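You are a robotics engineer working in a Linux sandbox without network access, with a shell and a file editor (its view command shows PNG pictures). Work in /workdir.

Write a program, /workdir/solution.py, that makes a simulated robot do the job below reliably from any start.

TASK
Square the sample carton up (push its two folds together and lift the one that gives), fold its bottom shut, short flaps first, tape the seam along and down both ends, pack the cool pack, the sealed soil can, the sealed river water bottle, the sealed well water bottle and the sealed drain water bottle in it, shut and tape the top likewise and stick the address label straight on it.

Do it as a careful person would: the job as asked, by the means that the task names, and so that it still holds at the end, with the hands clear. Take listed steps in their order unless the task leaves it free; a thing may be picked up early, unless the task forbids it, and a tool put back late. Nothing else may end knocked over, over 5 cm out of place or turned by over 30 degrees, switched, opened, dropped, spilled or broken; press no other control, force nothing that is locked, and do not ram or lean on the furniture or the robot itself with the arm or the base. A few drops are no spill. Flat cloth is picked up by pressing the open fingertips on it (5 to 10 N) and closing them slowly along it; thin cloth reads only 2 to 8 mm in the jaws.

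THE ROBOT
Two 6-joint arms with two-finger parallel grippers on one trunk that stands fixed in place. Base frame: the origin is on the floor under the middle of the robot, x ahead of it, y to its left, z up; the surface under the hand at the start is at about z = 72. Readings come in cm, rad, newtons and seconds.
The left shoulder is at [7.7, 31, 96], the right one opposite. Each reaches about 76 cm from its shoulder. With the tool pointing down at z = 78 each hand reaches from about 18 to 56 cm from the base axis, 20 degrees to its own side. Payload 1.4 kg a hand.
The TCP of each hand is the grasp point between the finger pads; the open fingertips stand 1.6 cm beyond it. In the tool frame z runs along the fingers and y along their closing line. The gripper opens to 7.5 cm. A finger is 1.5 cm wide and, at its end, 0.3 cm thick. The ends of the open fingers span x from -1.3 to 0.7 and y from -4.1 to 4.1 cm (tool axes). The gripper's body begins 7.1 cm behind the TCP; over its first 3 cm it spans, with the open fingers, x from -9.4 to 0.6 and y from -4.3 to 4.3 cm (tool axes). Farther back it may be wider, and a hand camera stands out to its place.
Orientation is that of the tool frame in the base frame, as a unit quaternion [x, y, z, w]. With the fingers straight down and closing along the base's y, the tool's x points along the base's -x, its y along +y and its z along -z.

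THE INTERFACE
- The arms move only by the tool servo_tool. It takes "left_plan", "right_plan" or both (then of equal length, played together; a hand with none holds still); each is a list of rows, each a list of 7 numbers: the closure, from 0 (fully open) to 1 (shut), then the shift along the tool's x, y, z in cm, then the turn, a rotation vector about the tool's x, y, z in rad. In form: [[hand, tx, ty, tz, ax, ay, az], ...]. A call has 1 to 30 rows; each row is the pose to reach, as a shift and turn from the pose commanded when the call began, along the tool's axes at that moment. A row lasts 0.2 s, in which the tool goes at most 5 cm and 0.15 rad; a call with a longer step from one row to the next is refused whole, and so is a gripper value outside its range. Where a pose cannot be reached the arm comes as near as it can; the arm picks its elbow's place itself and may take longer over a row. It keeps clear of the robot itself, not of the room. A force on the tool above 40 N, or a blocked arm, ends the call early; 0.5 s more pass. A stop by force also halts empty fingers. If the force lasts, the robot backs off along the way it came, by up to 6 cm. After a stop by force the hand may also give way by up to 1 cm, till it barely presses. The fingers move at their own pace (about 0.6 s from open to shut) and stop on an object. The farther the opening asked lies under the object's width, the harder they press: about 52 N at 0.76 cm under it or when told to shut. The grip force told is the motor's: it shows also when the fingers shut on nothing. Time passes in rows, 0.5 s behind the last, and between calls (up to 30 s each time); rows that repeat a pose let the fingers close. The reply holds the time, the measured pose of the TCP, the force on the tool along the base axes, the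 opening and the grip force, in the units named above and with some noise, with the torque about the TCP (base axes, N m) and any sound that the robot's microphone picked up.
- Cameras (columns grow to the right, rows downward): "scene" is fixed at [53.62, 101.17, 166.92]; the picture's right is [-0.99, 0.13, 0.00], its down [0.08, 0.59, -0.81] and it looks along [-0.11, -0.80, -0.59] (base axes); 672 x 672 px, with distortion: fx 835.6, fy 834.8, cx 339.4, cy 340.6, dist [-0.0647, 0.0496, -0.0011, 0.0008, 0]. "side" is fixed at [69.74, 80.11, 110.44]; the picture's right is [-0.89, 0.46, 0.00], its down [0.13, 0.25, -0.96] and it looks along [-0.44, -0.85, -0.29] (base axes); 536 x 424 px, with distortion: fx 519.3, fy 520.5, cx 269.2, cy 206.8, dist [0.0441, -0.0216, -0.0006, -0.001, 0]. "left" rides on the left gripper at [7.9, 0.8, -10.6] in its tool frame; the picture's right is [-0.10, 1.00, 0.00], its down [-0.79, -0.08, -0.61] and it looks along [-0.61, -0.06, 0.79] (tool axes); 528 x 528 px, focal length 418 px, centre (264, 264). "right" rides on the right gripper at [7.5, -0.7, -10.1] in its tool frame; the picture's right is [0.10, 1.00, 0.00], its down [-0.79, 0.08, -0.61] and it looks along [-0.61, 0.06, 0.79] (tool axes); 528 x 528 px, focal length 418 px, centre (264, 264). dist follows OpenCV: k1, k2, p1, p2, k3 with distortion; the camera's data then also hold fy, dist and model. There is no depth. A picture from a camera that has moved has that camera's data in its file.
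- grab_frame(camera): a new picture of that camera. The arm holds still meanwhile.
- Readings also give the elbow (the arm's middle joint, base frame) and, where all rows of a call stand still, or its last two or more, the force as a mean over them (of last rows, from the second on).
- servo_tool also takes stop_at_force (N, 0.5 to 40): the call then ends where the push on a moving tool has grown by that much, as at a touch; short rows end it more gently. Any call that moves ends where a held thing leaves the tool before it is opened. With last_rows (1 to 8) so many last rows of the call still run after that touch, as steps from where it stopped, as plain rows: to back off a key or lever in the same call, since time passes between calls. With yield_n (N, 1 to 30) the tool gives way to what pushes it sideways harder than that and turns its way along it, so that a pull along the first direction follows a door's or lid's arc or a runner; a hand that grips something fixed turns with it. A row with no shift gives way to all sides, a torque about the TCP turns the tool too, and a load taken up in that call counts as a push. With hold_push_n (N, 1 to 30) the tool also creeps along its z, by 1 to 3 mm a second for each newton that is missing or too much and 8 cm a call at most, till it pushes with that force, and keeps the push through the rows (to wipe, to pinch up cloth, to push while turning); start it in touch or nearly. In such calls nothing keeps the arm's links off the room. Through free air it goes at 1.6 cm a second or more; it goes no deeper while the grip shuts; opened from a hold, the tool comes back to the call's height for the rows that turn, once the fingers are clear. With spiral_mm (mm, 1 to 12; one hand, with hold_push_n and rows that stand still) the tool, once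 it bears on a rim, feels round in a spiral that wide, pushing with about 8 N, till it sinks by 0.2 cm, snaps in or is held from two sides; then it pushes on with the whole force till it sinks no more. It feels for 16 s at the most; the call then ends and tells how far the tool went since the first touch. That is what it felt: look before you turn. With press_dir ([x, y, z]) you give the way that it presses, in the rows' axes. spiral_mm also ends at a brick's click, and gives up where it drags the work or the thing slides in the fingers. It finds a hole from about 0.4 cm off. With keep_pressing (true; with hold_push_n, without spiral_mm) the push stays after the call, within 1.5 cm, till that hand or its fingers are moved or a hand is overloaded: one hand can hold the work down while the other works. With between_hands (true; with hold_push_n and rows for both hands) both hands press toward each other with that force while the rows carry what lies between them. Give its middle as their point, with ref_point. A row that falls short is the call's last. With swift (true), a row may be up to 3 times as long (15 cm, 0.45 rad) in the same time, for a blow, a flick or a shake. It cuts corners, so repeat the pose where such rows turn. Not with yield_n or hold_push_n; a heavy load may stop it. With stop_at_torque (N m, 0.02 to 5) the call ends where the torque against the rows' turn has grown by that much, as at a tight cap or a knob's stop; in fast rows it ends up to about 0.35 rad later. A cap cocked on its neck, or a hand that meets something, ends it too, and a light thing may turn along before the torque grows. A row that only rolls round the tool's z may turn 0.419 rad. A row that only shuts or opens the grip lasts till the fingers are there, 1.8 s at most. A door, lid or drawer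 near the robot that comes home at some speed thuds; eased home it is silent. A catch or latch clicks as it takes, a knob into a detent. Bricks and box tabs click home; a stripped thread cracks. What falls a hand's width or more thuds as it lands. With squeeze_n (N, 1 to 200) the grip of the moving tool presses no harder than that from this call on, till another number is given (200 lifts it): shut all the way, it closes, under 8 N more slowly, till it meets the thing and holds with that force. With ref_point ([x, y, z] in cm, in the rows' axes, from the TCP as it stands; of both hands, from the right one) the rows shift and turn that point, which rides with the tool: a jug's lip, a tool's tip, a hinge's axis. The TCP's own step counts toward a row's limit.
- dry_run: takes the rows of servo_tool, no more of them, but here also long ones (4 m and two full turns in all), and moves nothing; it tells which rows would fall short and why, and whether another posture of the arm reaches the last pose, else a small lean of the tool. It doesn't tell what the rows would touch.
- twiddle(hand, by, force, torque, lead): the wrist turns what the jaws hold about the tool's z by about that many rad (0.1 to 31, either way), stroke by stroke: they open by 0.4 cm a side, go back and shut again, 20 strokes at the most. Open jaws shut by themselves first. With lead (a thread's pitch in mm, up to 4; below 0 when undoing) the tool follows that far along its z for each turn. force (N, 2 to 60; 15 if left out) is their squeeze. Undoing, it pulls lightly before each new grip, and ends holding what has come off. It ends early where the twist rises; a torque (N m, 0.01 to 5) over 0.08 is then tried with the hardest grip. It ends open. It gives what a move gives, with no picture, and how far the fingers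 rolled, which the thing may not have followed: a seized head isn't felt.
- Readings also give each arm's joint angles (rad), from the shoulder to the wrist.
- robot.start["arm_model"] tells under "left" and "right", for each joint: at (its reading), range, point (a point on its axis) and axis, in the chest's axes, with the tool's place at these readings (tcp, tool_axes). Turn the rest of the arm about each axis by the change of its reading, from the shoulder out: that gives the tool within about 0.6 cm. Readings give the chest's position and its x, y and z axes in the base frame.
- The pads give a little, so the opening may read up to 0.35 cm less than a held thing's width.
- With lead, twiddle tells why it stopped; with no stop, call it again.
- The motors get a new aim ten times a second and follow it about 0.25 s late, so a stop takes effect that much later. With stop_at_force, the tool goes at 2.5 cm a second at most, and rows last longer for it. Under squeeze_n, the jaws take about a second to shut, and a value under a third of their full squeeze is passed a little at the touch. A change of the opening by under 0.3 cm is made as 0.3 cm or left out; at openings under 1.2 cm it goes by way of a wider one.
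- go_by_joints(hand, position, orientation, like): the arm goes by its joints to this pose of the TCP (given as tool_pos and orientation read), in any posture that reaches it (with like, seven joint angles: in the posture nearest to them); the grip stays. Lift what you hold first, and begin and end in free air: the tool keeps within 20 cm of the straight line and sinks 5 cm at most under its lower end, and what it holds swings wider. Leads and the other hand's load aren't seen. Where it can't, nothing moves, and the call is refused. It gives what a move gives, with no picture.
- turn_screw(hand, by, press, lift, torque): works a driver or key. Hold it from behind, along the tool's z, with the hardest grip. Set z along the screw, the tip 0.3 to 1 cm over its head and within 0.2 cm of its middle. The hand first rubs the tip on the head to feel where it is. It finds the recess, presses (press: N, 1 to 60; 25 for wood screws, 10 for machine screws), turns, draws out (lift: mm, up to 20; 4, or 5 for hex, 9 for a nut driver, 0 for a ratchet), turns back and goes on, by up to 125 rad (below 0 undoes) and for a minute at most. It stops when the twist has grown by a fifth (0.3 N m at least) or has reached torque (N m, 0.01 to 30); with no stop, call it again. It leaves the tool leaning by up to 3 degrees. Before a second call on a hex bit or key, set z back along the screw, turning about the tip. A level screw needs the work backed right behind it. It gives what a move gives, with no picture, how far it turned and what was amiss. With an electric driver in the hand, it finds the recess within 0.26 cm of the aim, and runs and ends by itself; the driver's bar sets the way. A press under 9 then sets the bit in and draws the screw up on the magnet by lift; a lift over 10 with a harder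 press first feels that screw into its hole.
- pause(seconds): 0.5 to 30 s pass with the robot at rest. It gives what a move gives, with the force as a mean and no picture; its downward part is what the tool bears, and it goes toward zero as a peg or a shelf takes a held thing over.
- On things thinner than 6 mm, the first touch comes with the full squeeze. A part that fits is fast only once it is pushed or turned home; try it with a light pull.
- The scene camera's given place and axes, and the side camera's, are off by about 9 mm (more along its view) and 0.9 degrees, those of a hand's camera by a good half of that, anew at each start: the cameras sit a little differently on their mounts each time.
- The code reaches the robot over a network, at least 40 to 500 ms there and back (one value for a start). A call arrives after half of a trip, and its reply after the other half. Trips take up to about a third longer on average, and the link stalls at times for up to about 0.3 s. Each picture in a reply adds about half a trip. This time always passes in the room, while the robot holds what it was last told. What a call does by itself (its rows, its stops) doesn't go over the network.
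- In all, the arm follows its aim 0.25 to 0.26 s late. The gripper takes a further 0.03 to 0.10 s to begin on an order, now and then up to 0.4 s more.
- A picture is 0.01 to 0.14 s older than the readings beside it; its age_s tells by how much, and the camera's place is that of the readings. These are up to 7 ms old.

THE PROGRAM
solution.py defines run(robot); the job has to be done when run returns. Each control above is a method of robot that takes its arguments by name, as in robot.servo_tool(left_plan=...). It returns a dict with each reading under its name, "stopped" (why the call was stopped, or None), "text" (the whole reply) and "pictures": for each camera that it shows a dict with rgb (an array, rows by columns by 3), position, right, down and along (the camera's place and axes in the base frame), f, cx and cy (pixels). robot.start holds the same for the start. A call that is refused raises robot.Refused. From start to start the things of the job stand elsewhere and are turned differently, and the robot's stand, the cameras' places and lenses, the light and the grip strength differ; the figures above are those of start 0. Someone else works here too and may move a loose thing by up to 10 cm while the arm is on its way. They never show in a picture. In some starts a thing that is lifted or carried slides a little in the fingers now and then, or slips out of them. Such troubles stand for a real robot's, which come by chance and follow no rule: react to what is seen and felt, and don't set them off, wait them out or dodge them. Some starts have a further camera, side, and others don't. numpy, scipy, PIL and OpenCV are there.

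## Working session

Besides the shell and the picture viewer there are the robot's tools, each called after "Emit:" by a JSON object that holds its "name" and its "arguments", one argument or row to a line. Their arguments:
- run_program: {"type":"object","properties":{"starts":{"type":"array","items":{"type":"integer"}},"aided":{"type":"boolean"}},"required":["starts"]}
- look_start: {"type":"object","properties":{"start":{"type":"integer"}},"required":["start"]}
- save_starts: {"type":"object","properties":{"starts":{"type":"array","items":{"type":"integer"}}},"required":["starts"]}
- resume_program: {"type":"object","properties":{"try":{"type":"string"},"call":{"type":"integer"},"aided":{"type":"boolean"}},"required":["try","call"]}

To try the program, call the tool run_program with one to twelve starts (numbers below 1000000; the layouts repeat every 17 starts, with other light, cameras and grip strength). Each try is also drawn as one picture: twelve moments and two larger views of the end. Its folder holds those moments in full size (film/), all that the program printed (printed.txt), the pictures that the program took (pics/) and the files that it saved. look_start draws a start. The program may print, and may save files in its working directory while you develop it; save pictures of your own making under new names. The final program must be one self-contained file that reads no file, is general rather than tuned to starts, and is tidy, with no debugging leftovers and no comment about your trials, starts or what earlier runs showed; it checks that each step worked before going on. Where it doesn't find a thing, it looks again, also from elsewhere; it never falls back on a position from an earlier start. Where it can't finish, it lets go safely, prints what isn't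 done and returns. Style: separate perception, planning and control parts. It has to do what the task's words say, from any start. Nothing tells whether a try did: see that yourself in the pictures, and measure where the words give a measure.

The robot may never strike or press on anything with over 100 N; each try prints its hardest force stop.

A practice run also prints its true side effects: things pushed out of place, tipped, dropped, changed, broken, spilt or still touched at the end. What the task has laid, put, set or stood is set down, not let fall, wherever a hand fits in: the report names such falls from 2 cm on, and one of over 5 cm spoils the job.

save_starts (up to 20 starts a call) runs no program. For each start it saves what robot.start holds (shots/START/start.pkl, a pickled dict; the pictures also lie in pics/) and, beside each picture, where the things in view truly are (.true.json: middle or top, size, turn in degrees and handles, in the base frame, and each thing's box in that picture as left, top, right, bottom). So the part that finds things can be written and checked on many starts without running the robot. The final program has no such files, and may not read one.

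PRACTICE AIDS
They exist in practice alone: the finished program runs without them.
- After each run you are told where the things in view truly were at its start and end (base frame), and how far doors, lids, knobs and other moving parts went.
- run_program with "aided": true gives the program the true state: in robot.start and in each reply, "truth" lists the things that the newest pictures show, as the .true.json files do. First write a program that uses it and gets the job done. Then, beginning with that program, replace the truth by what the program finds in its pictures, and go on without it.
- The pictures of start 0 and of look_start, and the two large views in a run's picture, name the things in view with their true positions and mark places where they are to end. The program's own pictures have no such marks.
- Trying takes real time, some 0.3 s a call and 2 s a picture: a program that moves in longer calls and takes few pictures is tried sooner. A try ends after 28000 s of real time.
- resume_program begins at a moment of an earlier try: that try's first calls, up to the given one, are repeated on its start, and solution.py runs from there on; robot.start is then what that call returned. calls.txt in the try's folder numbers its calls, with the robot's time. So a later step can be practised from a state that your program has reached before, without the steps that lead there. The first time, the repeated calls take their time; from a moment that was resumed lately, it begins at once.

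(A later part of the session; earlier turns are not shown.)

View /workdir/runs/097_start0/film.png

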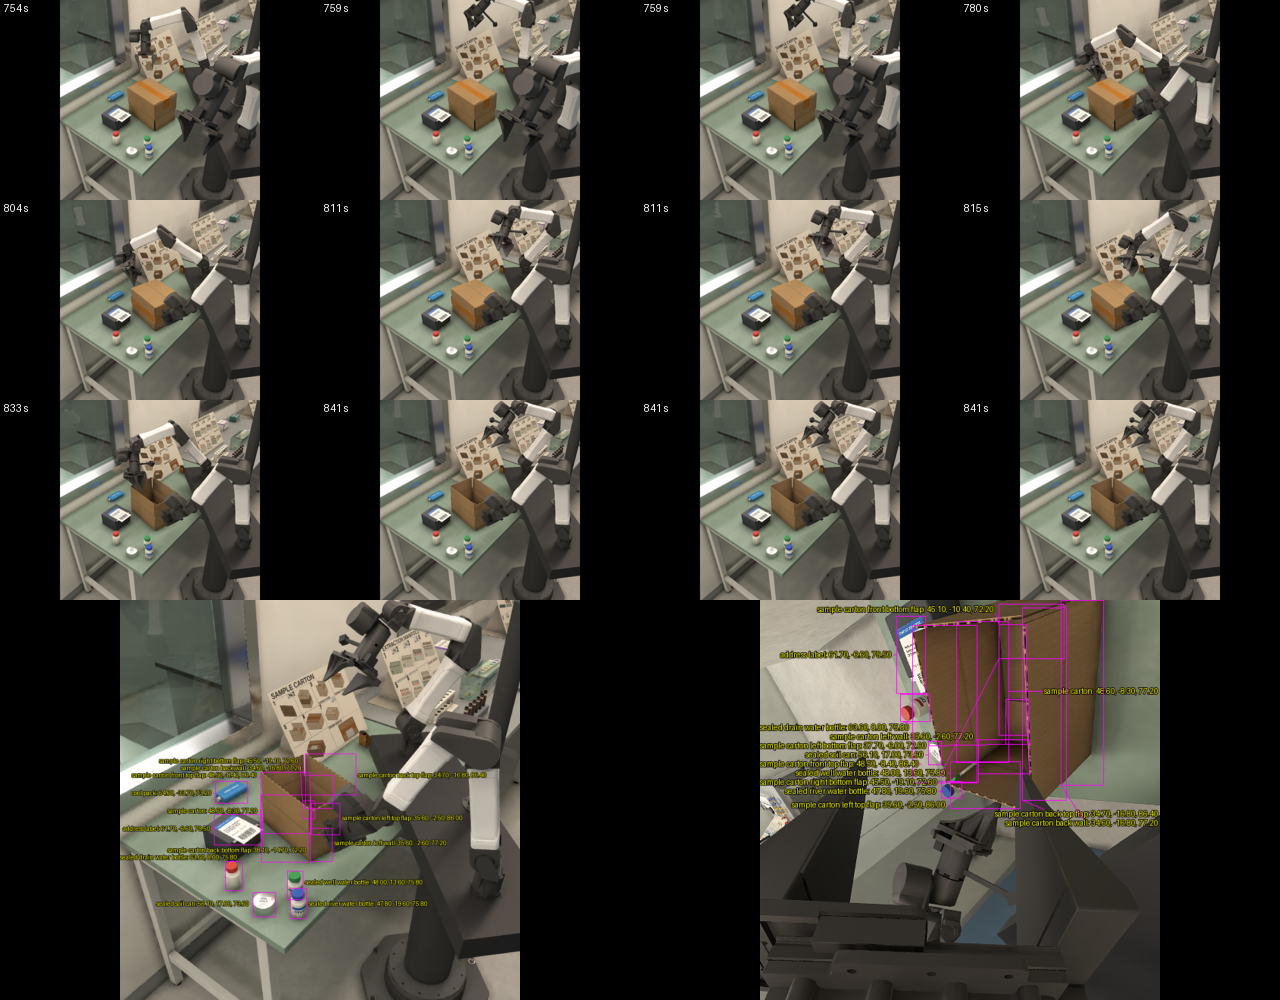

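```bash
cd /workdir; sed -n 1,270p src/d_perception.py
```

```text
# =====================================================================================================
# Perception
# =====================================================================================================

def log_colours(rgb):
    """Per pixel: log of red over green, of blue over green, and of green."""
    logs = np.log(cv2.GaussianBlur(rgb.astype(np.float32), (0, 0), 0.8) + 4)
    return np.stack([logs[..., 0] - logs[..., 1], logs[..., 2] - logs[..., 1], logs[..., 1]], -1)


def table_colour(colours):
    """The colour of the green table top in this picture, or None if little of it shows."""
    red, blue, light = np.moveaxis(colours, -1, 0)
    green = (np.abs(red + blue + 0.38) < 0.22) & (np.abs(red - blue) < 0.4) & (light > 4.3)
    return np.median(colours[green], 0) if green.sum() > 8000 else None


def classify(colours):
    """Classes of pixels, from colours taken relative to the table's."""
    red, blue, light = np.moveaxis(colours, -1, 0)
    violet = blue + 0.45 * red
    rules = [(RED, (red > 0.5) & (blue > -0.2)),
             (GREEN, (red < -0.24) & (blue < -0.12)),
             (BLUE, (blue > 0.36) & (violet > 0.34) & (red < 0.05)),
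             (AZURE, (blue > 0.24) & (red < -0.17)),
             (CARD, (0.79 * red - 0.61 * blue > 0.23) & (blue < -0.1) & (light > -1.3)),
             (TABLE, (red + blue < 0.085) & (np.abs(red - blue) < 0.22) & (light > -0.9)),
             (DARK, light < -0.55),
             (PALE, light > 0.05)]
    return np.select([rule for _, rule in rules], [kind for kind, _ in rules], PLAIN).astype(np.uint8)


def camera_pose(data):
    left, _, right = np.linalg.svd(np.array([data['right'], data['down'], data['along']], float).T)
    return np.array(data['position'], float), left @ right


class Picture:
    """The classes of a picture's pixels, with the camera that took it."""

    def __init__(self, name, data, classes, posture):
        self.name, self.classes = name, classes
        self.posture = posture                  # of a hand: joint readings, wrench and drag
        self.pos, self.rot = camera_pose(data)
        self.focal = np.array([data['f'], data.get('fy', data['f'])], float)
        self.centre = np.array([data['cx'], data['cy']], float)
        self.distortion = np.array(data.get('dist', np.zeros(5)), float)

    def depth(self, points):
        return (points - self.pos) @ self.rot[:, 2]

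    def project(self, points):
        seen = (points - self.pos) @ self.rot
        xy = np.clip(seen[..., :2] / np.maximum(seen[..., 2:], 0.1), -3, 3)
        if self.distortion.any():
            k1, k2, p1, p2, k3 = self.distortion
            square = np.minimum((xy ** 2).sum(-1, keepdims=True), 1.2)
            xy = xy * (1 + square * (k1 + square * (k2 + square * k3)) + 2 * xy @ [[p2], [p1]]) + square * [p2, p1]
        return xy * self.focal + self.centre

    def sample(self, pixels):
        rows, columns = self.classes.shape
        x, y = np.moveaxis(np.rint(pixels).astype(int), -1, 0)
        inside = (x >= 0) & (x < columns) & (y >= 0) & (y < rows)
        return np.where(inside, self.classes[np.clip(y, 0, rows - 1), np.clip(x, 0, columns - 1)], HIDDEN)

    def classes_at(self, points):
        return np.where(self.depth(points) > 3, self.sample(self.project(points)), HIDDEN)

    def hide(self, centres, radii, only=SEEN):
        """Mark as hidden the pixels of some classes that these spheres cover."""
        cover = np.zeros(self.classes.shape, np.uint8)
        for pixel, depth, radius in zip(self.project(centres), self.depth(centres), radii):
            if depth > radius + 0.5:
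                cv2.circle(cover, tuple(int(x) for x in pixel), int(self.focal[0] * radius / depth), 1, -1)
        self.classes[(cover > 0) & among(self.classes, only)] = HIDDEN


def among(classes, wanted):
    return np.isin(np.arange(HIDDEN + 1), list(wanted))[classes]


BEAM_BALLS = patch((-6, 13.7), (-41.3, 41.3), 82.4, 3.0)


class Eyes:
    """Takes pictures and knows where the cameras truly are."""

    def __init__(self, hands):
        self.hands = hands
        self.told_mounts, self.reference = {}, {}
        self.mount_errors = {name: np.zeros(6) for name in (*HANDS, 'scene')}
        for hand in HANDS:
            pos, rot = hands.read_pose(hand)
            eye, axes = camera_pose(hands.reading['pictures'][hand])
            self.told_mounts[hand] = (eye - pos) @ rot, rot.T @ axes
        self.told_mounts['scene'] = camera_pose(hands.reading['pictures']['scene'])

    def mount(self, name):
        """A hand camera's pose in its tool frame, or the scene camera's in the base frame."""
        (pos, rot), error = self.told_mounts[name], self.mount_errors[name]
        return pos + error[:3], rot @ from_rotvec(error[3:])

    def aim_cameras(self, pictures):
        """Give the pictures their cameras' true poses."""
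        for name in self.told_mounts:
            own = [picture for picture in pictures if picture.name == name]
            pos, rot = (np.array([part] * len(own)) for part in self.mount(name))
            if own and name in HANDS:
                arm, (q, wrench, drag) = self.hands.arms[name], np.stack([picture.posture for picture in own], 1)
                origin, axes = arm.pose(q + arm.bending(q, wrench, drag))
                pos, rot = origin + apply(axes, pos), axes @ rot
            for picture, pose in zip(own, zip(pos, rot)):
                picture.pos, picture.rot = pose

    def take(self, name):
        data = self.hands.call('grab_frame', camera=name)['pictures'][name]
        colours = log_colours(data['rgb'])
        reference = table_colour(colours)
        if reference is not None:
            self.reference.setdefault(name, []).append(reference)
        reference = np.median(self.reference.get(name, [[-0.08, -0.14, 5.05]]), 0)
        posture = None
        if name in HANDS:
            (eye, axes), (offset, tilt) = camera_pose(data), self.told_mounts[name]
            joints = self.hands.arms[name].solve(eye - axes @ tilt.T @ offset, axes @ tilt.T)[0]
            posture = np.array([joints, self.hands.wrench(name), self.hands.drag[name]])
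        picture = Picture(name, data, classify(colours - reference), posture)
        self.aim_cameras([picture])
        self.hide_robot(picture)
        return picture

    def hide_robot(self, picture):
        picture.hide(BEAM_BALLS, np.full(len(BEAM_BALLS), 5.0), DULL)
        for hand in HANDS:
            centres, radii = self.hands.spheres(hand)[0][:len(RADII)], RADII
            picture.hide(centres, radii + (0.7 if hand == picture.name else 2.5), DULL)
            if hand != picture.name:
                picture.hide(centres[len(HAND):], radii[len(HAND):] + 1, {PALE})


# ---- searching by pattern

class Survey:
    """What a set of pictures shows on level planes over a square of the table."""

    CELL = 0.4

    def __init__(self, pictures, middle, reach):
        self.pictures, self.planes = pictures, {}
        self.corner, self.size = np.asarray(middle[:2]) - reach, int(2 * reach / self.CELL) + 1
        self.points = self.CELL * np.stack(np.indices((self.size, self.size)), -1) + self.corner

    def votes(self, height, wanted):
        """From -1 to 1 for each cell: whether the pictures that see it show these classes there."""
        if height not in self.planes:
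            points = np.dstack([self.points, np.full(self.points.shape[:2], TABLE_Z + height)])
            self.planes[height] = np.array([picture.classes_at(points) for picture in self.pictures], np.uint8)
        classes = self.planes[height]
        seen = (classes != HIDDEN).sum(0)
        return ((2 * among(classes, wanted).sum(0) - seen) / np.maximum(seen, 1)).astype(np.float32)

    def search(self, thing, yaws=None, allowed=None):
        """The place where the thing's pattern fits best, and how well, up to 1."""
        if yaws is None:
            yaws = np.arange(0, thing.period, 6) if thing.period else [0]
        pad = int(34 / self.CELL)
        maps = [np.pad(self.votes(points[0, 2], wanted), pad) for points, wanted in thing.pattern]
        best = None, -1.0
        for yaw in yaws:
            score = np.zeros((self.size, self.size), np.float32)
            for (points, _), votes in zip(thing.pattern, maps):
                shifts = pad + np.rint(points @ spin(2, math.radians(yaw)).T / self.CELL).astype(int)
                score += sum(votes[i:i + self.size, j:j + self.size] for i, j, _ in shifts) / len(points)
            score = cv2.blur(score, (3, 3)) / len(maps)
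            if allowed is not None:
                score[~allowed] = -1
            cell = np.unravel_index(score.argmax(), score.shape)
            if score[cell] > best[1]:
                best = Place(*self.points[cell], yaw), float(score[cell])
        return best


# ---- measuring by outline

class Edges:
    """Points on a model's outline, each matched to an edge in a picture."""

    SPACING = 5

    def __init__(self, picture, pieces, inside, outside, reach):
        """pieces: convex sets of points, base frame; reach: how far (cm) to look for the edges."""
        self.picture = picture
        vertices = np.vstack(pieces)
        self.ends, self.shares, self.normals = self.trace(pieces)
        self.expected = len(self.shares)
        pixels = picture.project(self.points(vertices))
        span = int(np.clip(reach * picture.focal[0] / max(picture.depth(vertices.mean(0)), 8), 3, 90))
        steps = np.arange(-span - 6, span + 4)
        classes = picture.sample(pixels[:, None] + steps[:, None] * self.normals[:, None])
        within, beyond = among(classes, inside), among(classes, outside)

        def window(mask, shift):
            return mask[:, 6 + shift:7 + shift + 2 * span]

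        found = (window(beyond, 0) & window(beyond, 1) & window(beyond, 2) & ~window(beyond, -1)
                 & (sum(window(within, -k).astype(int) for k in range(1, 7)) >= 3))
        gaps = sum((~window(within, -k)).astype(int) for k in (1, 2))
        nearest = np.where(found, np.abs(steps[6:-3] - 0.5), 1e3).argmin(1)
        rows = np.arange(len(nearest))
        good = found[rows, nearest]
        offsets = steps[6:-3][nearest] - 0.5 - 0.5 * gaps[rows, nearest]
        self.visible = int((classes[:, span + 2:span + 11] != HIDDEN).all(1).sum())
        self.pixels = (pixels + offsets[:, None] * self.normals)[good]
        self.ends, self.shares, self.normals = self.ends[good], self.shares[good], self.normals[good]

    def trace(self, pieces):
        """Sample the outline of the pieces: vertex pairs, shares between them, outward normals."""
        cover = np.zeros(self.picture.classes.shape, np.uint8)
        ends, shares, normals, pixels, first = [], [], [], [], 0
        for piece in pieces:
            if self.picture.depth(piece).min() > 2:
                flat = self.picture.project(piece)
                hull = cv2.convexHull(flat.astype(np.float32), returnPoints=False)[:, 0]
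                cv2.fillConvexPoly(cover, np.rint(flat[hull] * 8).astype(np.int32), 1, shift=3)
                walked = np.r_[0, np.cumsum(norm(flat[np.roll(hull, -1)] - flat[hull]))]
                marks = (np.arange(max(12, int(walked[-1] / self.SPACING))) + 0.5)
                side, share = np.divmod(np.interp(marks * walked[-1] / len(marks), walked, range(len(walked))), 1)
                a, b = hull[side.astype(int) % len(hull)], np.roll(hull, -1)[side.astype(int) % len(hull)]
                along = unit(flat[b] - flat[a] + 1e-9)
                ends.append(first + np.c_[a, b])
                shares.append(share)
                normals.append(np.c_[along[:, 1], -along[:, 0]])
                pixels.append(flat[a] + share[:, None] * (flat[b] - flat[a]))
            first += len(piece)
        if not ends:
            return np.zeros((0, 2), int), np.zeros(0), np.zeros((0, 2))
        ends, shares, normals, pixels = (np.concatenate(part) for part in (ends, shares, normals, pixels))
        x, y = np.rint(pixels + 2 * normals).astype(int).T
        free = (x >= 0) & (x < cover.shape[1]) & (y >= 0) & (y < cover.shape[0])
        free[free] = cover[y[free], x[free]] == 0
        return ends[free], shares[free], normals[free]

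    def points(self, vertices):
        a, b = vertices[self.ends[:, 0]], vertices[self.ends[:, 1]]
        return a + self.shares[:, None] * (b - a)

    def errors(self, vertices):
        """How far (pixels) the model's outline lies off the matched edges."""
        return ((self.picture.project(self.points(vertices)) - self.pixels) * self.normals).sum(-1)


def fit_outlines(shape, start, spread, pictures, reaches=(1.2, 0.6, 0.4)):
    """Fit a model to the edges in the pictures.

    shape(numbers) gives the outlines as a Thing has them, in the base frame; `spread` tells how far
    each number may lie off `start`. Returns the numbers and the share of the outline that fits.
    """
    start, spread = np.array(start, float), np.array(spread, float)
    steps, quality = np.zeros(len(start)), 0.0
    for reach in reaches:
        matches = [[Edges(picture, *outline, reach) for picture in pictures]
                   for outline in shape(start + steps * spread)]

        def errors(trial):
            outlines = shape(start + trial * spread)
            return np.concatenate([edges.errors(np.vstack(outline[0])) for outline, row in zip(outlines, matches)
                                   for edges in row])

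        steps = least_squares(lambda trial: np.r_[errors(trial), 2 * trial], steps, loss='cauchy',
```

```bash
cd /workdir; sed -n 270,345p src/d_perception.py; cat src/m_fold.py
```

```text
        steps = least_squares(lambda trial: np.r_[errors(trial), 2 * trial], steps, loss='cauchy',
                              f_scale=max(1.5, 3 * reach), max_nfev=12).x
        visible = sum(edges.visible for row in matches for edges in row)
        quality = (np.abs(errors(steps)) < 3).sum() / max(visible, 10)
    return start + steps * spread, quality


def placed_outlines(thing, numbers):
    place = Place(*numbers)
    return [([place.world(piece) for piece in pieces], *classes) for pieces, *classes in thing.outlines]


def measure(thing, place, pictures, spread=1.0):
    """Refine a thing's place by its outline."""
    numbers, quality = fit_outlines(lambda trial: placed_outlines(thing, trial), place.numbers,
                                    [spread, spread, 6 * spread if thing.period else 1e-3], pictures)
    return Place(*numbers), quality


def silhouette(picture, pieces, scale):
    cover = np.zeros(np.array(picture.classes.shape) // scale, np.uint8)
    for flat, depths in zip(picture.project(pieces), picture.depth(pieces)):
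        if depths.min() > 2:
            hull = cv2.convexHull(np.rint((flat + 0.5) * 8 / scale - 4).astype(np.int32))
            cv2.fillConvexPoly(cover, hull, 1, shift=3)
    return cover


def climb(score, moves):
    """The sum of whole and part moves that gives the best score, and that score."""
    steps = np.zeros(moves.shape[1])
    best = score(steps)
    for size in (1, 0.5, 0.25, 0.12):
        for _ in range(8):
            before = best
            for move in np.vstack([moves, -moves]) * size:
                trial = score(steps + move)
                if trial > best:
                    best, steps = trial, steps + move
            if best == before:
                break
    return steps, best


def locate_box(guesses, pictures, spread, scale=3):
    """The box whose silhouette and outline fit the pictures, and the share of the outline that does.

    spread: how far each of a guess's numbers may be off.
    """
    spread, middle = np.array(spread, float), guesses[0].place.at(0, 0, 10)
    votes = [np.select([picture.classes == CARD, among(picture.classes, {DARK, HIDDEN})], [1.0, 0.0], -1.0)
             * (scale * max(10, picture.depth(middle)) / picture.focal[0]) ** 2 for picture in pictures]
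    votes = [cv2.resize(vote, tuple(np.array(vote.shape[::-1]) // scale), interpolation=cv2.INTER_AREA) for vote in votes]

    def area(guess, steps):
        pieces = np.array(guess.like(guess.numbers + steps * spread).pieces())
        return sum((vote * silhouette(picture, pieces, scale)).sum()
                   for picture, vote in zip(pictures, votes)) - 2 * steps @ steps

    fits = [(guess, *climb(partial(area, guess), np.eye(len(spread))[spread > 0])) for guess in guesses]
    box, steps, _ = max(fits, key=lambda fit: fit[2])
    numbers, quality = fit_outlines(lambda trial: [(box.like(trial).pieces(), {CARD}, SEEN - {CARD, DARK})],
                                    box.numbers + steps * spread, spread / 2, pictures)
    return box.like(numbers), quality


def find_table(survey):
    """The rectangle of the table top, with u pointing away from the robot."""
    green = cv2.morphologyEx((survey.votes(0.0, {TABLE}) > 0.3).astype(np.uint8), cv2.MORPH_OPEN, np.ones((5, 5)))
    _, labels = cv2.connectedComponents(green)
    areas = np.bincount(labels[norm(survey.points) < 80]) * survey.CELL ** 2
    top = survey.points[np.isin(labels, 1 + np.flatnonzero(areas[1:] > 60))]
    if not len(top):
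        raise Setback('no table in sight')
    centre, sizes, angle = cv2.minAreaRect(top.astype(np.float32))
    return Table(Place(*centre, wrap(angle + (90 if sizes[0] > sizes[1] else 0), 180)), np.sort(sizes) / 2)


HOLD_FORCE = 16.0                        # keeps the flaps shut and the box in its place


def crease_force(bent):
    """About what the fingertips need to bend a short flap so far from its rest."""
    return min(4.5, 0.16 * bent)


class Folder(Erector):
    """Folding the upper flaps shut, the short ones first."""

    SET = 0.53                           # the share of a fold that a crease keeps

    def bend(self, hand, steps, holder):
        """Push a flap through (target, way to push, expected force) steps while the other hand holds against it."""
        hands, extra = self.hands, 0.0
        for target, push, force in steps:
            force = np.clip(force + extra, 0, 7.5) * push
            hands.move(1.0, ramp=1.5, **{hand: target.pushing(force), OTHER[hand]: holder.pushing(force * [-0.8, -0.8, 0])})
            extra -= hands.lag(hand) @ push

    def start_left_flap(self):
        """Begin the left short flap out of the pinch; leaning in, it keeps the tube square."""
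        hands, box = self.hands, self.world.carton
        holder = pinch_end(box, RIGHT)
        self.bend(LEFT, [(*in_fork(box, angle), crease_force(angle)) for angle in (10, 22, 34, 46, 58, 70)], holder)
        away = [in_fork(box, angle)[0].opened(3.8).raised(up) for angle, up in ((45, 0.5), (30, 9))]
        hands.move(1.0, left=away, right=holder)
        box.angles[LEFT_END] = 70 * self.SET

    def back_up(self, hand):
        """Set the fingertips against an end wall."""
        box = self.world.carton
        way = self.way(BACK_WALL[hand], box, work=box.panels())
        self.travel(hand, way[0])
        self.hands.move(1.0, **{hand: way[1]})
        return way

    def fold_short(self, hand, holder):
        """Fold a short flap well beyond shut, so that it stays half shut."""
        hands, box, side = self.hands, self.world.carton, END[hand]
        style = self.style(FOLD_SHORT[hand], box, work=all_but_flap(box, side))
        rest, deepest = box.angles[side], 118 if box.on_flaps else 109

        def at(angle):
            return on_short_flap(box, hand, angle, *style)

        self.travel(hand, at(rest - 22)[0].raised(8))
        hands.move(**{hand: at(rest - 22)[0]})
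        angles = np.linspace(rest + 8, deepest, 2 + int((deepest - rest) / 17))
        self.bend(hand, [(*at(angle), crease_force(angle - rest)) for angle in angles], holder)
        away = [at(angle)[0] for angle in (85, 55)]
        hands.move(1.2, ramp=1.5, **{hand: away + [away[-1].raised(8)], OTHER[hand]: holder})
        box.angles[side] = deepest * self.SET

    def fold_backed(self, hand):
        way = self.back_up(OTHER[hand])
        self.fold_short(hand, way[1])
        self.hands.move(**{OTHER[hand]: way[0]})

    def fold_first_shorts(self):
        """From the pinch that holds the tube square: fold both short flaps."""
        hands, box = self.hands, self.world.carton
        holder = pinch_end(box, RIGHT)
        self.start_left_flap()
        self.fold_short(LEFT, holder)
        hands.grip(RIGHT, 3)
        hands.move(right=holder.opened(3).raised(7))
        self.find_box(6, 8)
        self.fold_backed(RIGHT)

    def pinch_long(self, side):
        """Take a long flap by its left end. Returns the hand's target at any angle of that flap."""
        hands, box = self.hands, self.world.carton
        (dip,), rest = self.style(ROLL_LONG[side], box), box.angles[side]
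        outside = on_long_flap(box, side, rest, dip, -3.5).opened(4.5)
        self.travel(LEFT, outside)
        hands.move(1.2, left=on_long_flap(box, side, rest, dip).opened(4.5))
        hands.grip(LEFT, 0)
        if hands.gap(LEFT) < 0.12:
            raise Setback('a long flap is not in the fingers')

        def at(angle, inward=2.5):
            moment = np.interp(angle - rest, (0, 15, 30), (0.1, 0.33, 0.38)) * np.cross(Z, heading(box.place.yaw + side))
            return on_long_flap(box, side, angle, dip, inward).pushing(-4 * Z, -moment)
        return at

    def finish_long(self, side, at, angles):
        """Roll a pinched long flap on through these angles, and let it go."""
        hands, rest = self.hands, angles[-1] * self.SET
        hands.move(1.0, 4.5, rest=2, left=[at(angle) for angle in angles])
        hands.move(1.0, 5, ramp=1.5, left=at(rest + 3).slack())
        hands.grip(LEFT, 2.6)
        hands.move(1.2, left=at(rest + 3, -4).slack().opened(2.6))
        self.world.carton.angles[side] = rest

    def fold_longs(self):
        """Hold both short flaps down, trap them under the far long flap, then start the near one."""
        hands, box = self.hands, self.world.carton
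        above, down = self.way(SKI_ON, box)
        self.park(LEFT)
        self.travel(RIGHT, above)
        hands.move(1.0, ramp=1.2, rest=2, right=[down.raised(5), down.pushing(-7.5 * Z, at=SKI)])
        force = np.clip(7.5 + 2.5 * hands.lag(RIGHT, SKI)[2], 4, 13)
        hands.move(right=down.pushing(-force * Z, at=SKI))
        box.angles[LEFT_END] = box.angles[RIGHT_END] = 88
        at = self.pinch_long(FAR_SIDE)
        hands.move(1.0, 4.5, left=[at(angle) for angle in (15, 30, 46)])
        hands.move(1.2, right=[down.raised(4), above.raised(2)])
        self.finish_long(FAR_SIDE, at, (58, 72))
        self.finish_long(NEAR_SIDE, self.pinch_long(NEAR_SIDE), (15, 30, 45, 60, 76))

    def shut_longs(self):
        """Press both long flaps down; then the left hand alone holds them, a finger on each."""
        hands, box, sides = self.hands, self.world.carton, {LEFT: FAR_SIDE, RIGHT: NEAR_SIDE}
        styles = {hand: self.style(SHUT_LONG[hand], box) for hand in HANDS}

        def on(hand, angle, force=0.0):
            target, push = over_long_flap(box, sides[hand], angle, *styles[hand])
            return target.pushing(force * (push - OUTWARD[hand] * cos(angle) * box.place.u), at=finger(1, target.gap))

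        self.approach(**{hand: on(hand, 18).raised(5) for hand in HANDS})
        hands.move(**{hand: on(hand, 18) for hand in HANDS})
        hands.move(0.7, **{hand: [on(hand, *stop) for stop in ((38, 0.5), (55, 2.5), (70, 5), (80, 6), (89, 7))]
                           for hand in HANDS})
        hands.bear_down(LEFT, HOLD_FORCE)
        hands.move(1.2, right=[on(RIGHT, 90), on(RIGHT, 90).backed(8)])
        box.angles = dict.fromkeys(SIDES, 90.0)
```

```bash
cd /workdir; grep -H -E "^   off|checkpoint" runs/07[0-7]_start0/log.txt | cut -c1-230 | tail -30; sed -n 100,171p src/e_planning.py
```

```text
runs/070_start0/log.txt:== checkpoint 226 end t=528
runs/072_start0/log.txt:== checkpoint 54 end t=134
runs/073_start0/log.txt:== checkpoint 68 end t=142
runs/074_start0/log.txt:== checkpoint 70 end t=145
runs/075_start0/log.txt:   off leafl[-1.  -0.2 -1. ] addre[-0.7 -0.4 -0.4] tape [-0.7 -0.   2. ] carto[-0.7 -0.3 -0.6] cool [-0.8 -0.3 -0.2] soil [-0.4 -0.5  0. ] river[-0.3 -0.4  0. ] well [-0.4 -0.4  0. ] drain[-0.6 -0.5  0. ]
runs/075_start0/log.txt:== checkpoint 57 gun t=136
runs/075_start0/log.txt:== checkpoint 65 end t=169
runs/076_start0/log.txt:== checkpoint 91 end t=226
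runs/077_start0/log.txt:   off leafl[-1.  -0.2 -1. ] addre[-0.7 -0.4 -0.4] tape [-0.7 -0.   2. ] carto[-0.7 -0.3 -0.6] cool [-0.6 -0.3 -1. ] soil [-0.4 -0.5  0. ] river[-0.3 -0.4  0. ] well [6.5 0.9 0. ] drain[-0.6 -0.5  0. ]
runs/077_start0/log.txt:== checkpoint 94 clear t=249
runs/077_start0/log.txt:   off leafl[-1.  -0.2 -1. ] addre[-0.7 -0.4 -0.4] tape [-0.7 -0.   2. ] carto[-0.8 -0.2 -0.4] cool [-0.6 -0.3 -1. ] soil [-0.4 -0.5  0. ] river[-0.3 -0.4  0. ] well [ 7.2 -1.9  0. ] drain[-0.6 -0.5  0. ]
runs/077_start0/log.txt:== checkpoint 106 slide t=280
runs/077_start0/log.txt:== checkpoint 132 square t=344
runs/077_start0/log.txt:== checkpoint 152 end t=392
        nodes.append(start + RANDOM.uniform(-0.2, 1.2, (90, 1)) * (goal - start) + RANDOM.normal(0, spread, (90, 6))
                     - spread * np.array([0, 0.8, 0.3, 0, 0, 0]))
    nodes = np.vstack(nodes)
    nodes = nodes[((slack(nodes) > 0) & (arm.leeway(nodes) > 0.05)) | (np.arange(len(nodes)) < 2)]
    cost, checked = norm((nodes[:, None] - nodes) * JOINT_SWEEP) + 6, set()
    cost[0, 1] = cost[1, 0] = np.inf
    for _ in range(700):
        before = dijkstra(cost, indices=1, return_predecessors=True)[1]
        if before[0] < 0:
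            break
        route = [0]
        while route[-1] != 1:
            route.append(before[route[-1]])
        for a, b in zip(route, route[1:]):
            if (a, b) not in checked and not free(nodes[a], nodes[b]):
                cost[a, b] = cost[b, a] = np.inf
                break
            checked.add((a, b))
        else:
            return list(nodes[route])
    if wanted > 1.6:
        return plan_route(arm, start, goal, room, wanted / 2)
    raise Setback('no free way for the arm')


# ---- views

def in_sight(eyes, points, solids):
    """Whether no solid stands between each eye (n, 3) and each point (m, 3)."""
    shares = np.linspace(0.05, 0.9, 18)[:, None]
    lines = eyes[:, None, None] + shares * (points[:, None] - eyes[:, None, None])
    return clearance(lines, 0.0, [*solids, *TRUNK, *SHOULDERS]) > 0.6


def image_points(arm, mount, q, points):
    """Where points (m, 3) fall in a hand's camera: x / z, y / z and z, for each posture."""
    pos, rot = arm.pose(q)
    seen = (points - (pos + rot @ mount[0])[:, None]) @ (rot @ mount[1])
    return np.concatenate([seen[..., :2] / np.maximum(seen[..., 2:], 1), seen[..., 2:]], -1)


def sample_views(arm, mount, points, distances, solids, other, count=3000, lowest=35):
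    """Free postures whose camera looks at one of the points, and which of the points each one sees."""
    rise = np.degrees(np.arcsin(RANDOM.uniform(sin(lowest), 1, count)))
    axes = aim(RANDOM.uniform(0, 360, count), rise, RANDOM.uniform(0, 360, count))
    eye = RANDOM.choice(points, count) - RANDOM.uniform(*distances, (count, 1)) * axes[..., 2]
    rot = axes @ spin(0, -0.22) @ mount[1].T
    pos = eye - rot @ mount[0]
    free = ease(arm, pos, rot, FULL_GAP, solids, other=other) > 3.5
    q = arm.solve(pos[free], rot[free])[0]
    x, y, depth = np.moveaxis(image_points(arm, mount, q, points), -1, 0)
    framed = (depth > 10) & (np.abs(x) < 0.54) & (y > -0.54) & (y < np.where(np.abs(x) < 0.17, 0.2, -0.15))
    return q, framed, eye[free]


def calibration_views(arm, mount, landmarks, solids, other, count):
    """Postures whose views of the landmarks tell the most about the joints' offsets."""
    q, seen, eyes = sample_views(arm, mount, landmarks, (22, 48), solids, other)
    seen &= in_sight(eyes, landmarks, solids)
    base = image_points(arm, mount, q, landmarks)
    changes = [image_points(arm, mount, q + step, landmarks) for step in np.diag(OFFSET_SPREAD)]
    changes += [image_points(arm, mount, q, landmarks + shift) for shift in (X, Y)]
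    slopes = (np.stack(changes, -1) - base[..., None])[:, :, :2] * (300 * seen[..., None, None])
    news, known, chosen = np.einsum('nmia,nmib->nab', slopes, slopes), np.eye(8), []
    for _ in range(min(count, len(q))):
        best = np.trace(np.linalg.inv(known + news)[:, :6, :6] * np.outer(*[OFFSET_SPREAD * JOINT_SWEEP] * 2),
                        axis1=1, axis2=2).argmin()
        chosen.append(q[best])
        known, news[best] = known + news[best], 0
    return sorted(chosen, key=lambda posture: posture[5])
```

```bash
cd /workdir; grep -v "^#.*e-\?0\.[0-4],-\?0\.[0-4],-\?0\.[0-4] a[01] g[0-9.]* $" runs/076_start0/log.txt | cut -c1-200 | tail -30; echo; head -12 runs/077_start0/log.txt | cut -c1-200; head -5 runs/076_start0/calls.txt; ls runs/076_start0
```

```text
resume (np.float64(0.0522015325445587), '/workdir/runs/075_start0/state/57.pkl', 57)
carry cool pack right 56 0.0 0.0 [ 64. -34.  72.] 40
#58 take_item:2264 R 39,8,81 e1.6,-1.8,0.8 a2 g7.0 
#63 take_item:2279 R 42,9,82 e0.0,-0.2,-0.5 a0 g5.2 
[42.2, 8.5, 81.3] 1 52.2
[42.2, 8.5, 81.4] 1
#69 set_item:2286 R 64,-34,82 e0.1,-0.0,0.6 a1 g5.2 
#74 set_item:2299 R 62,-36,81 e-0.1,0.1,-0.5 a0 g6.9 
carry well water bottle left 110 0.0 219.99999993942333 [56.  8. 72.] 220
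[51.7, 4.8, 84.4] 1 51.6
[51.7, 4.7, 84.5] 1
#91 set_item:2299 L 55,7,87 e-0.2,0.3,-0.8 a1 g4.8 
== checkpoint 91 end t=226

resume (np.float64(1.43222379536161), '/workdir/runs/076_start0/state/91.pkl', 91)
F [ 41.5 -14.  -75. ] W [ 42. -12. -60.]
#92 park:2100 L 41,49,109 e0.3,-0.2,-0.8 a2 g4.8 
#93 park:2100 L 37,51,111 e0.4,-0.4,-0.5 a2 g4.8 
   off leafl[-1.  -0.2 -1. ] addre[-0.7 -0.4 -0.4] tape [-0.7 -0.   2. ] carto[-0.7 -0.3 -0.6] cool [-0.6 -0.3 -1. ] soil [-0.4 -0.5  0. ] river[-0.3 -0.4  0. ] well [6.5 0.9 0. ] drain[-0.6 -0.5  0. 
== checkpoint 94 clear t=249
#95 approach:2109 L 32,-4,78 e-1.1,0.2,-1.1 a2 g0.0 
#96 approach:2109 R 31,-34,78 e0.4,0.0,-0.0 a1 g0.0 
#100 slide_flat:2364 L 32,-4,74 e-1.2,0.3,-1.0 a2 g0.0 | R 31,-34,74 e0.4,0.2,-0.1 a1 g0.0 
#101 slide_flat:2365 L 32,-4,73 e-1.2,0.3,0.2 a2 g0.0 F0,0,-4 | R 31,-34,73 e0.3,0.4,0.2 a1 g0.0 F0,0,-4 
#102 slide_flat:2366 L 27,-0,73 e-0.3,-1.0,0.2 a2 g0.0 F-0,-2,-4 | R 53,-15,73 e0.9,0.4,0.2 a2 g0.0 F1,2,-4 
#103 slide_flat:2368 L 27,-0,80 e-0.9,0.1,-0.8 a2 g0.0 | R 53,-15,80 e0.1,0.3,-0.2 a1 g0.0 
1 6.1 s servo_tool
2 6.4 s grab_frame
3 11.6 s servo_tool
4 11.9 s grab_frame
5 14.5 s servo_tool
calls.txt
film
film.png
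free.pkl
log.txt
pics
printed.txt
sol_copy.py
solution.py
state
todo_copy.py
```

```bash
cd /workdir; tail -22 runs/076_start0/log.txt | cut -c1-200; sed -n 76,95p runs/076_start0/calls.txt | tr '\n' ';'; ls runs/076_start0/film runs/076_start0/pics; cat dev/mont.py
```

```text
#69 set_item:2286 R 64,-34,82 e0.1,-0.0,0.6 a1 g5.2 
#70 set_item:2287 R 64,-34,74 e0.1,-0.1,0.4 a0 g5.2 
#71 set_item:2291 R 64,-34,72 e0.1,-0.1,0.3 a0 g5.2 
#72 set_item:2296 R 64,-34,73 e-0.1,-0.1,-0.2 a0 g5.2 
#73 set_item:2297 R 64,-34,73 e-0.2,-0.1,-0.1 a0 g6.9 
#74 set_item:2299 R 62,-36,81 e-0.1,0.1,-0.5 a0 g6.9 
carry well water bottle left 110 0.0 219.99999993942333 [56.  8. 72.] 220
#75 park:2100 R 37,-51,111 e0.1,0.1,-0.0 a0 g6.9 
#76 take_item:2264 L 53,11,90 e-0.1,-0.3,-0.1 a0 g4.8 
#77 take_item:2264 L 50,3,87 e0.0,0.1,0.0 a0 g4.8 
#79 take_item:2273 L 52,4,78 e0.2,0.1,0.1 a0 g4.8 
#80 take_item:2275 L 52,4,78 e0.2,0.2,-0.0 a0 g2.9 
#81 take_item:2279 L 52,4,87 e0.1,0.3,-0.3 a1 g2.9 
[51.7, 4.8, 84.4] 1 51.6
[51.7, 4.7, 84.5] 1
#86 set_item:2286 L 56,8,87 e-0.0,0.4,0.3 a0 g2.9 
#87 set_item:2287 L 56,8,79 e0.0,0.2,0.1 a1 g2.9 
#88 set_item:2291 L 56,8,78 e0.0,0.2,0.2 a0 g2.9 
#89 set_item:2296 L 56,8,78 e0.0,0.2,-0.1 a0 g2.9 
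#90 set_item:2297 L 56,8,78 e-0.2,0.3,-0.1 a1 g4.8 
#91 set_item:2299 L 55,7,87 e-0.2,0.3,-0.8 a1 g4.8 
== checkpoint 91 end t=226
76 201.3 s servo_tool;77 203.3 s servo_tool;78 203.8 s grab_frame;79 206.1 s servo_tool;80 207.7 s servo_tool;81 210.0 s servo_tool;82 210.3 s grab_frame;83 210.7 s grab_frame;84 214.7 s pause;85 215.0 s grab_frame;86 217.0 s servo_tool;87 219.0 s servo_tool;88 221.5 s servo_tool;89 222.7 s servo_tool;90 224.3 s servo_tool;91 226.2 s servo_tool;runs/076_start0/film:
00_104s.png
01_112s.png
02_120s.png
03_129s.png
04_136s.png
05_158s.png
06_178s.png
07_190s.png
08_201s.png
09_215s.png
10_226s.png
11_226s.png

runs/076_start0/pics:
078_right.json
078_right.png
082_right.json
082_right.png
086_right.json
086_right.png
087_side.json
087_side.png
090_right.json
090_right.png
104_left.json
104_left.png
108_left.json
108_left.png
109_side.json
109_side.png
112_left.json
112_left.png
import sys,glob,cv2,numpy as np,os
# usage: mont.py run cols size patterns...
def mont(files,cols,size,out='/workdir/tmp/z.png'):
    ims=[]
    for f in files:
        im=cv2.imread(f) if isinstance(f,str) else f
        sc=size/max(im.shape[:2]); im=cv2.resize(im,None,fx=sc,fy=sc,interpolation=cv2.INTER_AREA if sc<1 else cv2.INTER_CUBIC)
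        o=np.zeros((size,size,3),np.uint8); o[:im.shape[0],:im.shape[1]]=im[:size,:size]
        if isinstance(f,str): cv2.putText(o,os.path.basename(f)[:-4],(4,16),0,.55,(0,255,255),2)
        ims.append(o)
    while len(ims)%cols: ims.append(ims[0]*0)
    cv2.imwrite(out,np.vstack([np.hstack(ims[i:i+cols]) for i in range(0,len(ims),cols)]))
if __name__=='__main__':
    run=sorted(glob.glob(f'/workdir/runs/{sys.argv[1]}*'))[-1]; fs=[]
    for p in sys.argv[4:] or ['*']:
        fs+=[f for f in sorted(glob.glob(f'{run}/pics/{p}*.png')) if '000_' not in f or p.startswith('000')]
    print(run,len(fs)); mont(fs,int(sys.argv[2]),int(sys.argv[3]))
```

```bash
cd /workdir; grep -H -B2 -A2 -i -E "left the tool|thud" runs/0[5-9]*/log.txt | cut -c1-260 | head -60
```

```text
runs/075_start0/log.txt-#62 take_item:2275 R 42,9,73 e0.1,0.3,0.3 a0 g5.2 
runs/075_start0/log.txt-#63 take_item:2279 R 42,9,82 e0.1,-0.2,-0.4 a1 g5.2 
runs/075_start0/log.txt:#64 set_item:2286 R 65,-29,85 e-17.2,35.9,1.3 a29 g0.0 STOP stopped in row 4 (right hand): the held thing left the tool; the commanded pose is now the
runs/075_start0/log.txt-ABORT   File "/workdir/dev/devrun.py", line 21, in send
runs/075_start0/log.txt-    try: _send(s,rows,opt)
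--
runs/075_start0/log.txt-  File "/workdir/dev/sol.py", line 789, in send
runs/075_start0/log.txt-    raise Stopped(trouble)
runs/075_start0/log.txt:sol.Stopped: stopped in row 4 (right hand): the held thing left the tool; the commanded pose is now the measured one
runs/075_start0/log.txt-
runs/075_start0/log.txt-== checkpoint 65 end t=169
--
runs/091_start0/log.txt-#261 roll:2673 R 31,10,99 e-0.2,0.9,-1.4 a7 g2.2 F0,0,-6 | roller -12.1,0.8,-6.5 
runs/091_start0/log.txt-   T [18.4, 16.2, 79.5] yaw -87 tilt 74 | Bb=54 Bw=90 Rw=90
runs/091_start0/log.txt:#262 roll:2673 R 30,12,99 e1.0,-3.1,-0.2 a11 g2.2 F3,-5,0 | roller -8.0,-2.5,-3.0  heard: thud
runs/091_start0/log.txt-   T [21.3, 13.3, 5.2] yaw -146 tilt 26 |
runs/091_start0/log.txt-#263 roll:2673 R 33,7,97 e1.2,-3.9,-0.5 a13 g2.2 F3,-5,0 | roller -2.0,-3.2,-5.1 
--
runs/091_start0/log.txt-   off leafl[-1.  -0.2 -1. ] addre[-0.7 -0.4 -0.4] tape [-33.5 -53.2  31.6] cool [-0.6 -0.3 -1. ] soil [-0.4 -0.5  0. ] river[-0.3 -0.4  0. ] well [ 8.  -5.6  0. ] drain[-0.6 -0.5  0. ]
runs/091_start0/log.txt-== checkpoint 274 tape t=703
runs/091_start0/log.txt:#275 lay_gun:2664 R 44,-50,104 e7.1,21.5,15.1 a44 g0.0 | roller 18.0,2.5,9.9 STOP stopped in row 21 (right hand): the held thing left the tool; the commanded pose is now th heard: thud, thud
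runs/091_start0/log.txt-ABORT   File "/workdir/dev/devrun.py", line 21, in send
runs/091_start0/log.txt-    try: _send(s,rows,opt)
--
runs/091_start0/log.txt-  File "/workdir/dev/sol.py", line 799, in send
runs/091_start0/log.txt-    raise Stopped(trouble)
runs/091_start0/log.txt:sol.Stopped: stopped in row 21 (right hand): the held thing left the tool; the commanded pose is now the measured one
runs/091_start0/log.txt-
runs/091_start0/log.txt-== checkpoint 276 end t=709
```

```bash
cd /workdir; cat src/n_tape.py src/g_gun.py
```

```text
class Taper(Folder):
    """Handling the tape gun, and taping a seam."""

    ROLL_FORCE = 6.0

    def grasp_gun(self, hold):
        hands, gun = self.hands, self.world.gun
        self.travel(RIGHT, on_gun(gun.place, hold).raised(6.5))
        gun.place = self.confirm(gun, RIGHT)
        grip = on_gun(gun.place, hold)
        hands.move(1.0, right=[grip.raised(4), grip])
        hands.settle(RIGHT)
        hands.grip(RIGHT, 0)
        if abs(hold.gap - 2.2 - hands.gap(RIGHT)) > 0.5:
            raise Setback('the tape gun is not in the fingers')
        return grip.opened(0)

    def release_gun(self, hold, place):
        self.world.gun.place = place
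        self.hands.grip(RIGHT, hold.gap)
        self.hands.move(1.5, right=on_gun(place, hold).raised(7))

    def shift_gun(self, goals, merits):
        hold, path = plan_gun_shift(self.world, self.arms[RIGHT], goals, merits)
        self.grasp_gun(hold)
        self.hands.move(0.8, 3, right=[on_gun(place, hold).opened(0) for place in path])
        self.release_gun(hold, path[-1])
        self.find(self.world.gun, [RIGHT])

    def stage_gun(self):
        """Slide the gun to where the hand can take it as taping needs it. Returns whether it lies there."""
        world, arm = self.world, self.arms[RIGHT]
        self.find(world.gun, [RIGHT])
        world.gun_home = world.gun_home or world.gun.place
        for attempt in range(4):
            ready = room_to_lift(arm, [world.gun.place], world.solids(world.gun))[0] > 0.6
            if ready and (attempt or self.work or off_work([world.gun.place]) > 24):
                return True
            goals = staging_places(world, arm)
            if not goals:
                break
            self.shift_gun(*goals)
        return False

    def return_gun(self):
        """Slide the gun back to its own place."""
        world = self.world
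        self.find(world.gun, [RIGHT])
        goals = places_about(world.gun_home, 2, 1, np.arange(-12, 13, 6))
        for limit in (0.45, 0.65, 0.75):
            if misplacement(world.gun.place, world.gun_home) > limit:
                self.shift_gun(goals, -3 * np.array([misplacement(goal, world.gun_home) for goal in goals]))
        if misplacement(world.gun.place, world.gun_home) > 0.9:
            raise Setback('the tape gun is not back in its place')

    def take_gun(self):
        grip = self.grasp_gun(GUN_GRIP)
        self.hands.loads[RIGHT] = HELD_GUN
        self.hands.move(1.0, right=[grip.raised(height) for height in (0.5, 13)])

    def lay_gun(self):
        hands, place = self.hands, self.world.gun.place
        grip = on_gun(place, GUN_GRIP).opened(0)
        self.travel(RIGHT, grip.raised(13), without=(self.world.gun,))
        hands.move(1.2, right=grip.raised(2.5))
        hands.move(CREEP, right=[grip, grip.raised(-0.3).pushing(-HELD_GUN.weight * Z, at=HELD_GUN.centre)])
        hands.loads[RIGHT] = Load()
        hands.targets[RIGHT] = hands.targets[RIGHT].slack()
        self.release_gun(GUN_GRIP, place)

    def roll(self, *stops, speed=0.45):
        """Lead the roller through (u, height, force) stops. Returns its true u and height."""
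        hands, box = self.hands, self.world.carton
        hands.move(speed, 2.5, right=[roller_at(box, *stop) for stop in stops])
        u, v, height = box.place.local(hands.pose(RIGHT).point(HELD_ROLLER))
        if abs(v) > 1.8 or np.hypot(u - stops[-1][0], height - box.top - stops[-1][1]) > 4.5:
            raise Setback('the roller has left the seam')
        return u, height - box.top

    def roll_up_right_end(self):
        """Start the strip on the right wall and bring it over the edge. Returns the roller's height on the top."""
        force = self.ROLL_FORCE
        wall, _ = self.roll((ROLLER_U, -TAPE_DOWN, ZERO), (ROLLER_U, -TAPE_DOWN, -force * X), speed=CREEP)
        if abs(wall - ROLLER_U) > 2:
            raise Setback('the carton gave way to the roller')
        self.roll((wall, -1.0, -force * X), (wall, -0.2, -force / 2 * X))
        for height in np.arange(0.8, 3.5, 0.5):
            if self.roll((wall, height, -force / 2.5 * X))[0] < wall - 1.5:
                return self.roll((wall - 2.2, height, ZERO), (wall - 2.2, ROLLER_RADIUS, -force * Z))[1]
        raise Setback('the roller did not get over the edge')

    def roll_down_left_end(self, top):
        """Bring the strip over the left edge and down the wall, and tip the gun till its blade cuts."""
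        force = self.ROLL_FORCE
        for u in np.arange(-END_U + 1, -END_U - 4, -0.6):
            if self.roll((u, top, -force * Z))[1] < top - 0.7:
                break
        wall, _ = self.roll((-ROLLER_U, -1, force / 2 * X), (-ROLLER_U, -1, force * X))
        wall, _ = self.roll((wall, -TAPE_DOWN, force * X))
        self.hands.sounds = ''
        for lean in np.arange(END_LEAN - 8, CUT_LEAN - 7, -4):
            self.roll((wall, -TAPE_DOWN, force * X, lean))
            if self.hands.heard('snap'):
                return self.roll((wall, -TAPE_DOWN, ZERO, lean), (wall - 3, -TAPE_DOWN, ZERO, lean), speed=1)
        raise Setback('the tape was not cut')

    def tape_seam(self):
        """With the flaps held shut: run the tape up the right end, along the seam and down the left end."""
        hands, box, press = self.hands, self.world.carton, -self.ROLL_FORCE * Z
        holder = hands.targets[LEFT].slack()
        above, pin = self.way(PIN_DOWN, box, other=taping_spheres(self.arms[RIGHT], box))
        self.travel(RIGHT, roller_at(box, ROLLER_U + 4, -TAPE_DOWN), without=(self.world.gun,))
        top = self.roll_up_right_end()
        self.roll((HANDOVER_U, top, press))
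        hands.move(1.2, left=[holder, holder.raised(4), above, pin.raised(1.5)])
        hands.move(CREEP, left=[pin, pin.pushing(-3 * Z)])
        if hands.lag(LEFT)[2] < -1.2:
            raise Setback('the carton is not under the finger')
        hands.bear_down(LEFT, HOLD_FORCE)
        self.roll((-4, top, press), speed=0.7)
        _, top = self.roll((-END_U + 2, top, press), speed=0.7)
        self.roll_down_left_end(top)
        hands.move(1.2, left=[pin, above, above.raised(5)])
        self.park(LEFT)
        hands.move(1.5, right=hands.targets[RIGHT].raised(TAPE_DOWN + 5))


# ---- shifting the tape gun

WORK_AREA = np.array([45, -8, TABLE_Z])


def room_at_gun(arm, hold, places, solids, lifts=(0, 6), **conditions):
    """The room for the hand that holds the gun at these places, and over them."""
    rots = np.array([place.rot for place in places])
    pos = np.array([place.origin for place in places]) + rots @ (hold.pos + GUN_MID * Z)
    return np.min([ease(arm, pos + lift * Z, rots @ hold.rot, hold.gap, solids, **conditions) for lift in lifts], 0)


def room_to_lift(arm, places, solids):
    """The room for taking the gun as it is held for taping."""
    return np.minimum(room_at_gun(arm, GUN_GRIP, places, solids, (0,)),
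                      room_at_gun(arm, GUN_GRIP, places, solids, (4, 9, 14), held=HELD_GUN.spheres))


def gun_spheres(places):
    return np.array([place.world(GUN_SPHERES[:, :3] + GUN_MID * Z) for place in places])


def gun_fits(world, places):
    """Whether the gun may lie at these places: on the table, and no nearer to anything than it is."""
    rooms = clearance(gun_spheres([world.gun.place, *places]), GUN_SPHERES[:, 3], world.solids(world.gun))
    plate = np.array([place.world([[-3, -2, 0], [-3, 2, 0], [12, -4, 0], [4, 4, 0]]) for place in places])
    return (rooms[1:] > min(1.8, rooms[0] - 0.2)) & (world.table.inset(plate).min(-1) > 0)


def off_work(places):
    return norm(gun_spheres(places) - WORK_AREA).min(-1)


def misplacement(place, home):
    """1 where a thing begins to be out of place."""
    return max(place.distance(home) / 5, abs(wrap(place.yaw - home.yaw)) / 30)


def places_about(place, reach, step, turns):
    shifts = np.arange(-reach, reach + 1, step)
    return [place.moved(*change) for change in grid(shifts, shifts, turns)]


def plan_gun_shift(world, arm, goals, merits):
    """The hold and the places through which to slide the gun to the best of the goals.

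    Where no single hold goes all the way, the path ends at a place from which another one does.
    """
    start, solids, order = world.gun.place, world.solids(world.gun), np.argsort(-merits)[:150]
    paths = [[start.toward(goals[index], share) for share in np.linspace(0, 1, 5)] for index in order]
    stops = [place for path in paths for place in path]
    merits = np.where(gun_fits(world, stops).reshape(-1, 5).all(1), merits[order], -np.inf)
    rooms = np.array([room_at_gun(arm, hold, stops, solids).reshape(-1, 5) for hold in GUN_HOLDS])
    onward = np.minimum.accumulate(rooms[..., ::-1], -1)[..., ::-1].max(0)
    rooms = np.minimum(np.minimum.accumulate(rooms, -1), onward)
    total = np.where(rooms > -0.8, merits[:, None] + np.minimum(rooms, 2) - [np.inf, 1.8, 1.7, 1.6, 0], -np.inf)
    total -= np.linspace(0, 0.4, len(GUN_HOLDS))[:, None, None]
    if total.max() == -np.inf:
        raise Setback('no way to shift the tape gun')
    hold, path, last = np.unravel_index(total.argmax(), total.shape)
    return GUN_HOLDS[hold], paths[path][:last + 1]


def staging_places(world, arm):
    """Places near its own, and off the work area, where the gun can be taken for taping; and their merits."""
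    places = places_about(world.gun_home, 18, 2, np.arange(-75, 76, 7.5))
    places = [place for place, fits in zip(places, gun_fits(world, places)) if fits]
    rooms = room_to_lift(arm, places, world.solids(world.gun))
    places, rooms = [place for place, room in zip(places, rooms) if room > 1], rooms[rooms > 1]
    if not places:
        return None
    misplaced = np.array([misplacement(place, world.gun_home) for place in places])
    return places, np.minimum(rooms, 2.6) + np.minimum(off_work(places), 30) / 4 - misplaced
```

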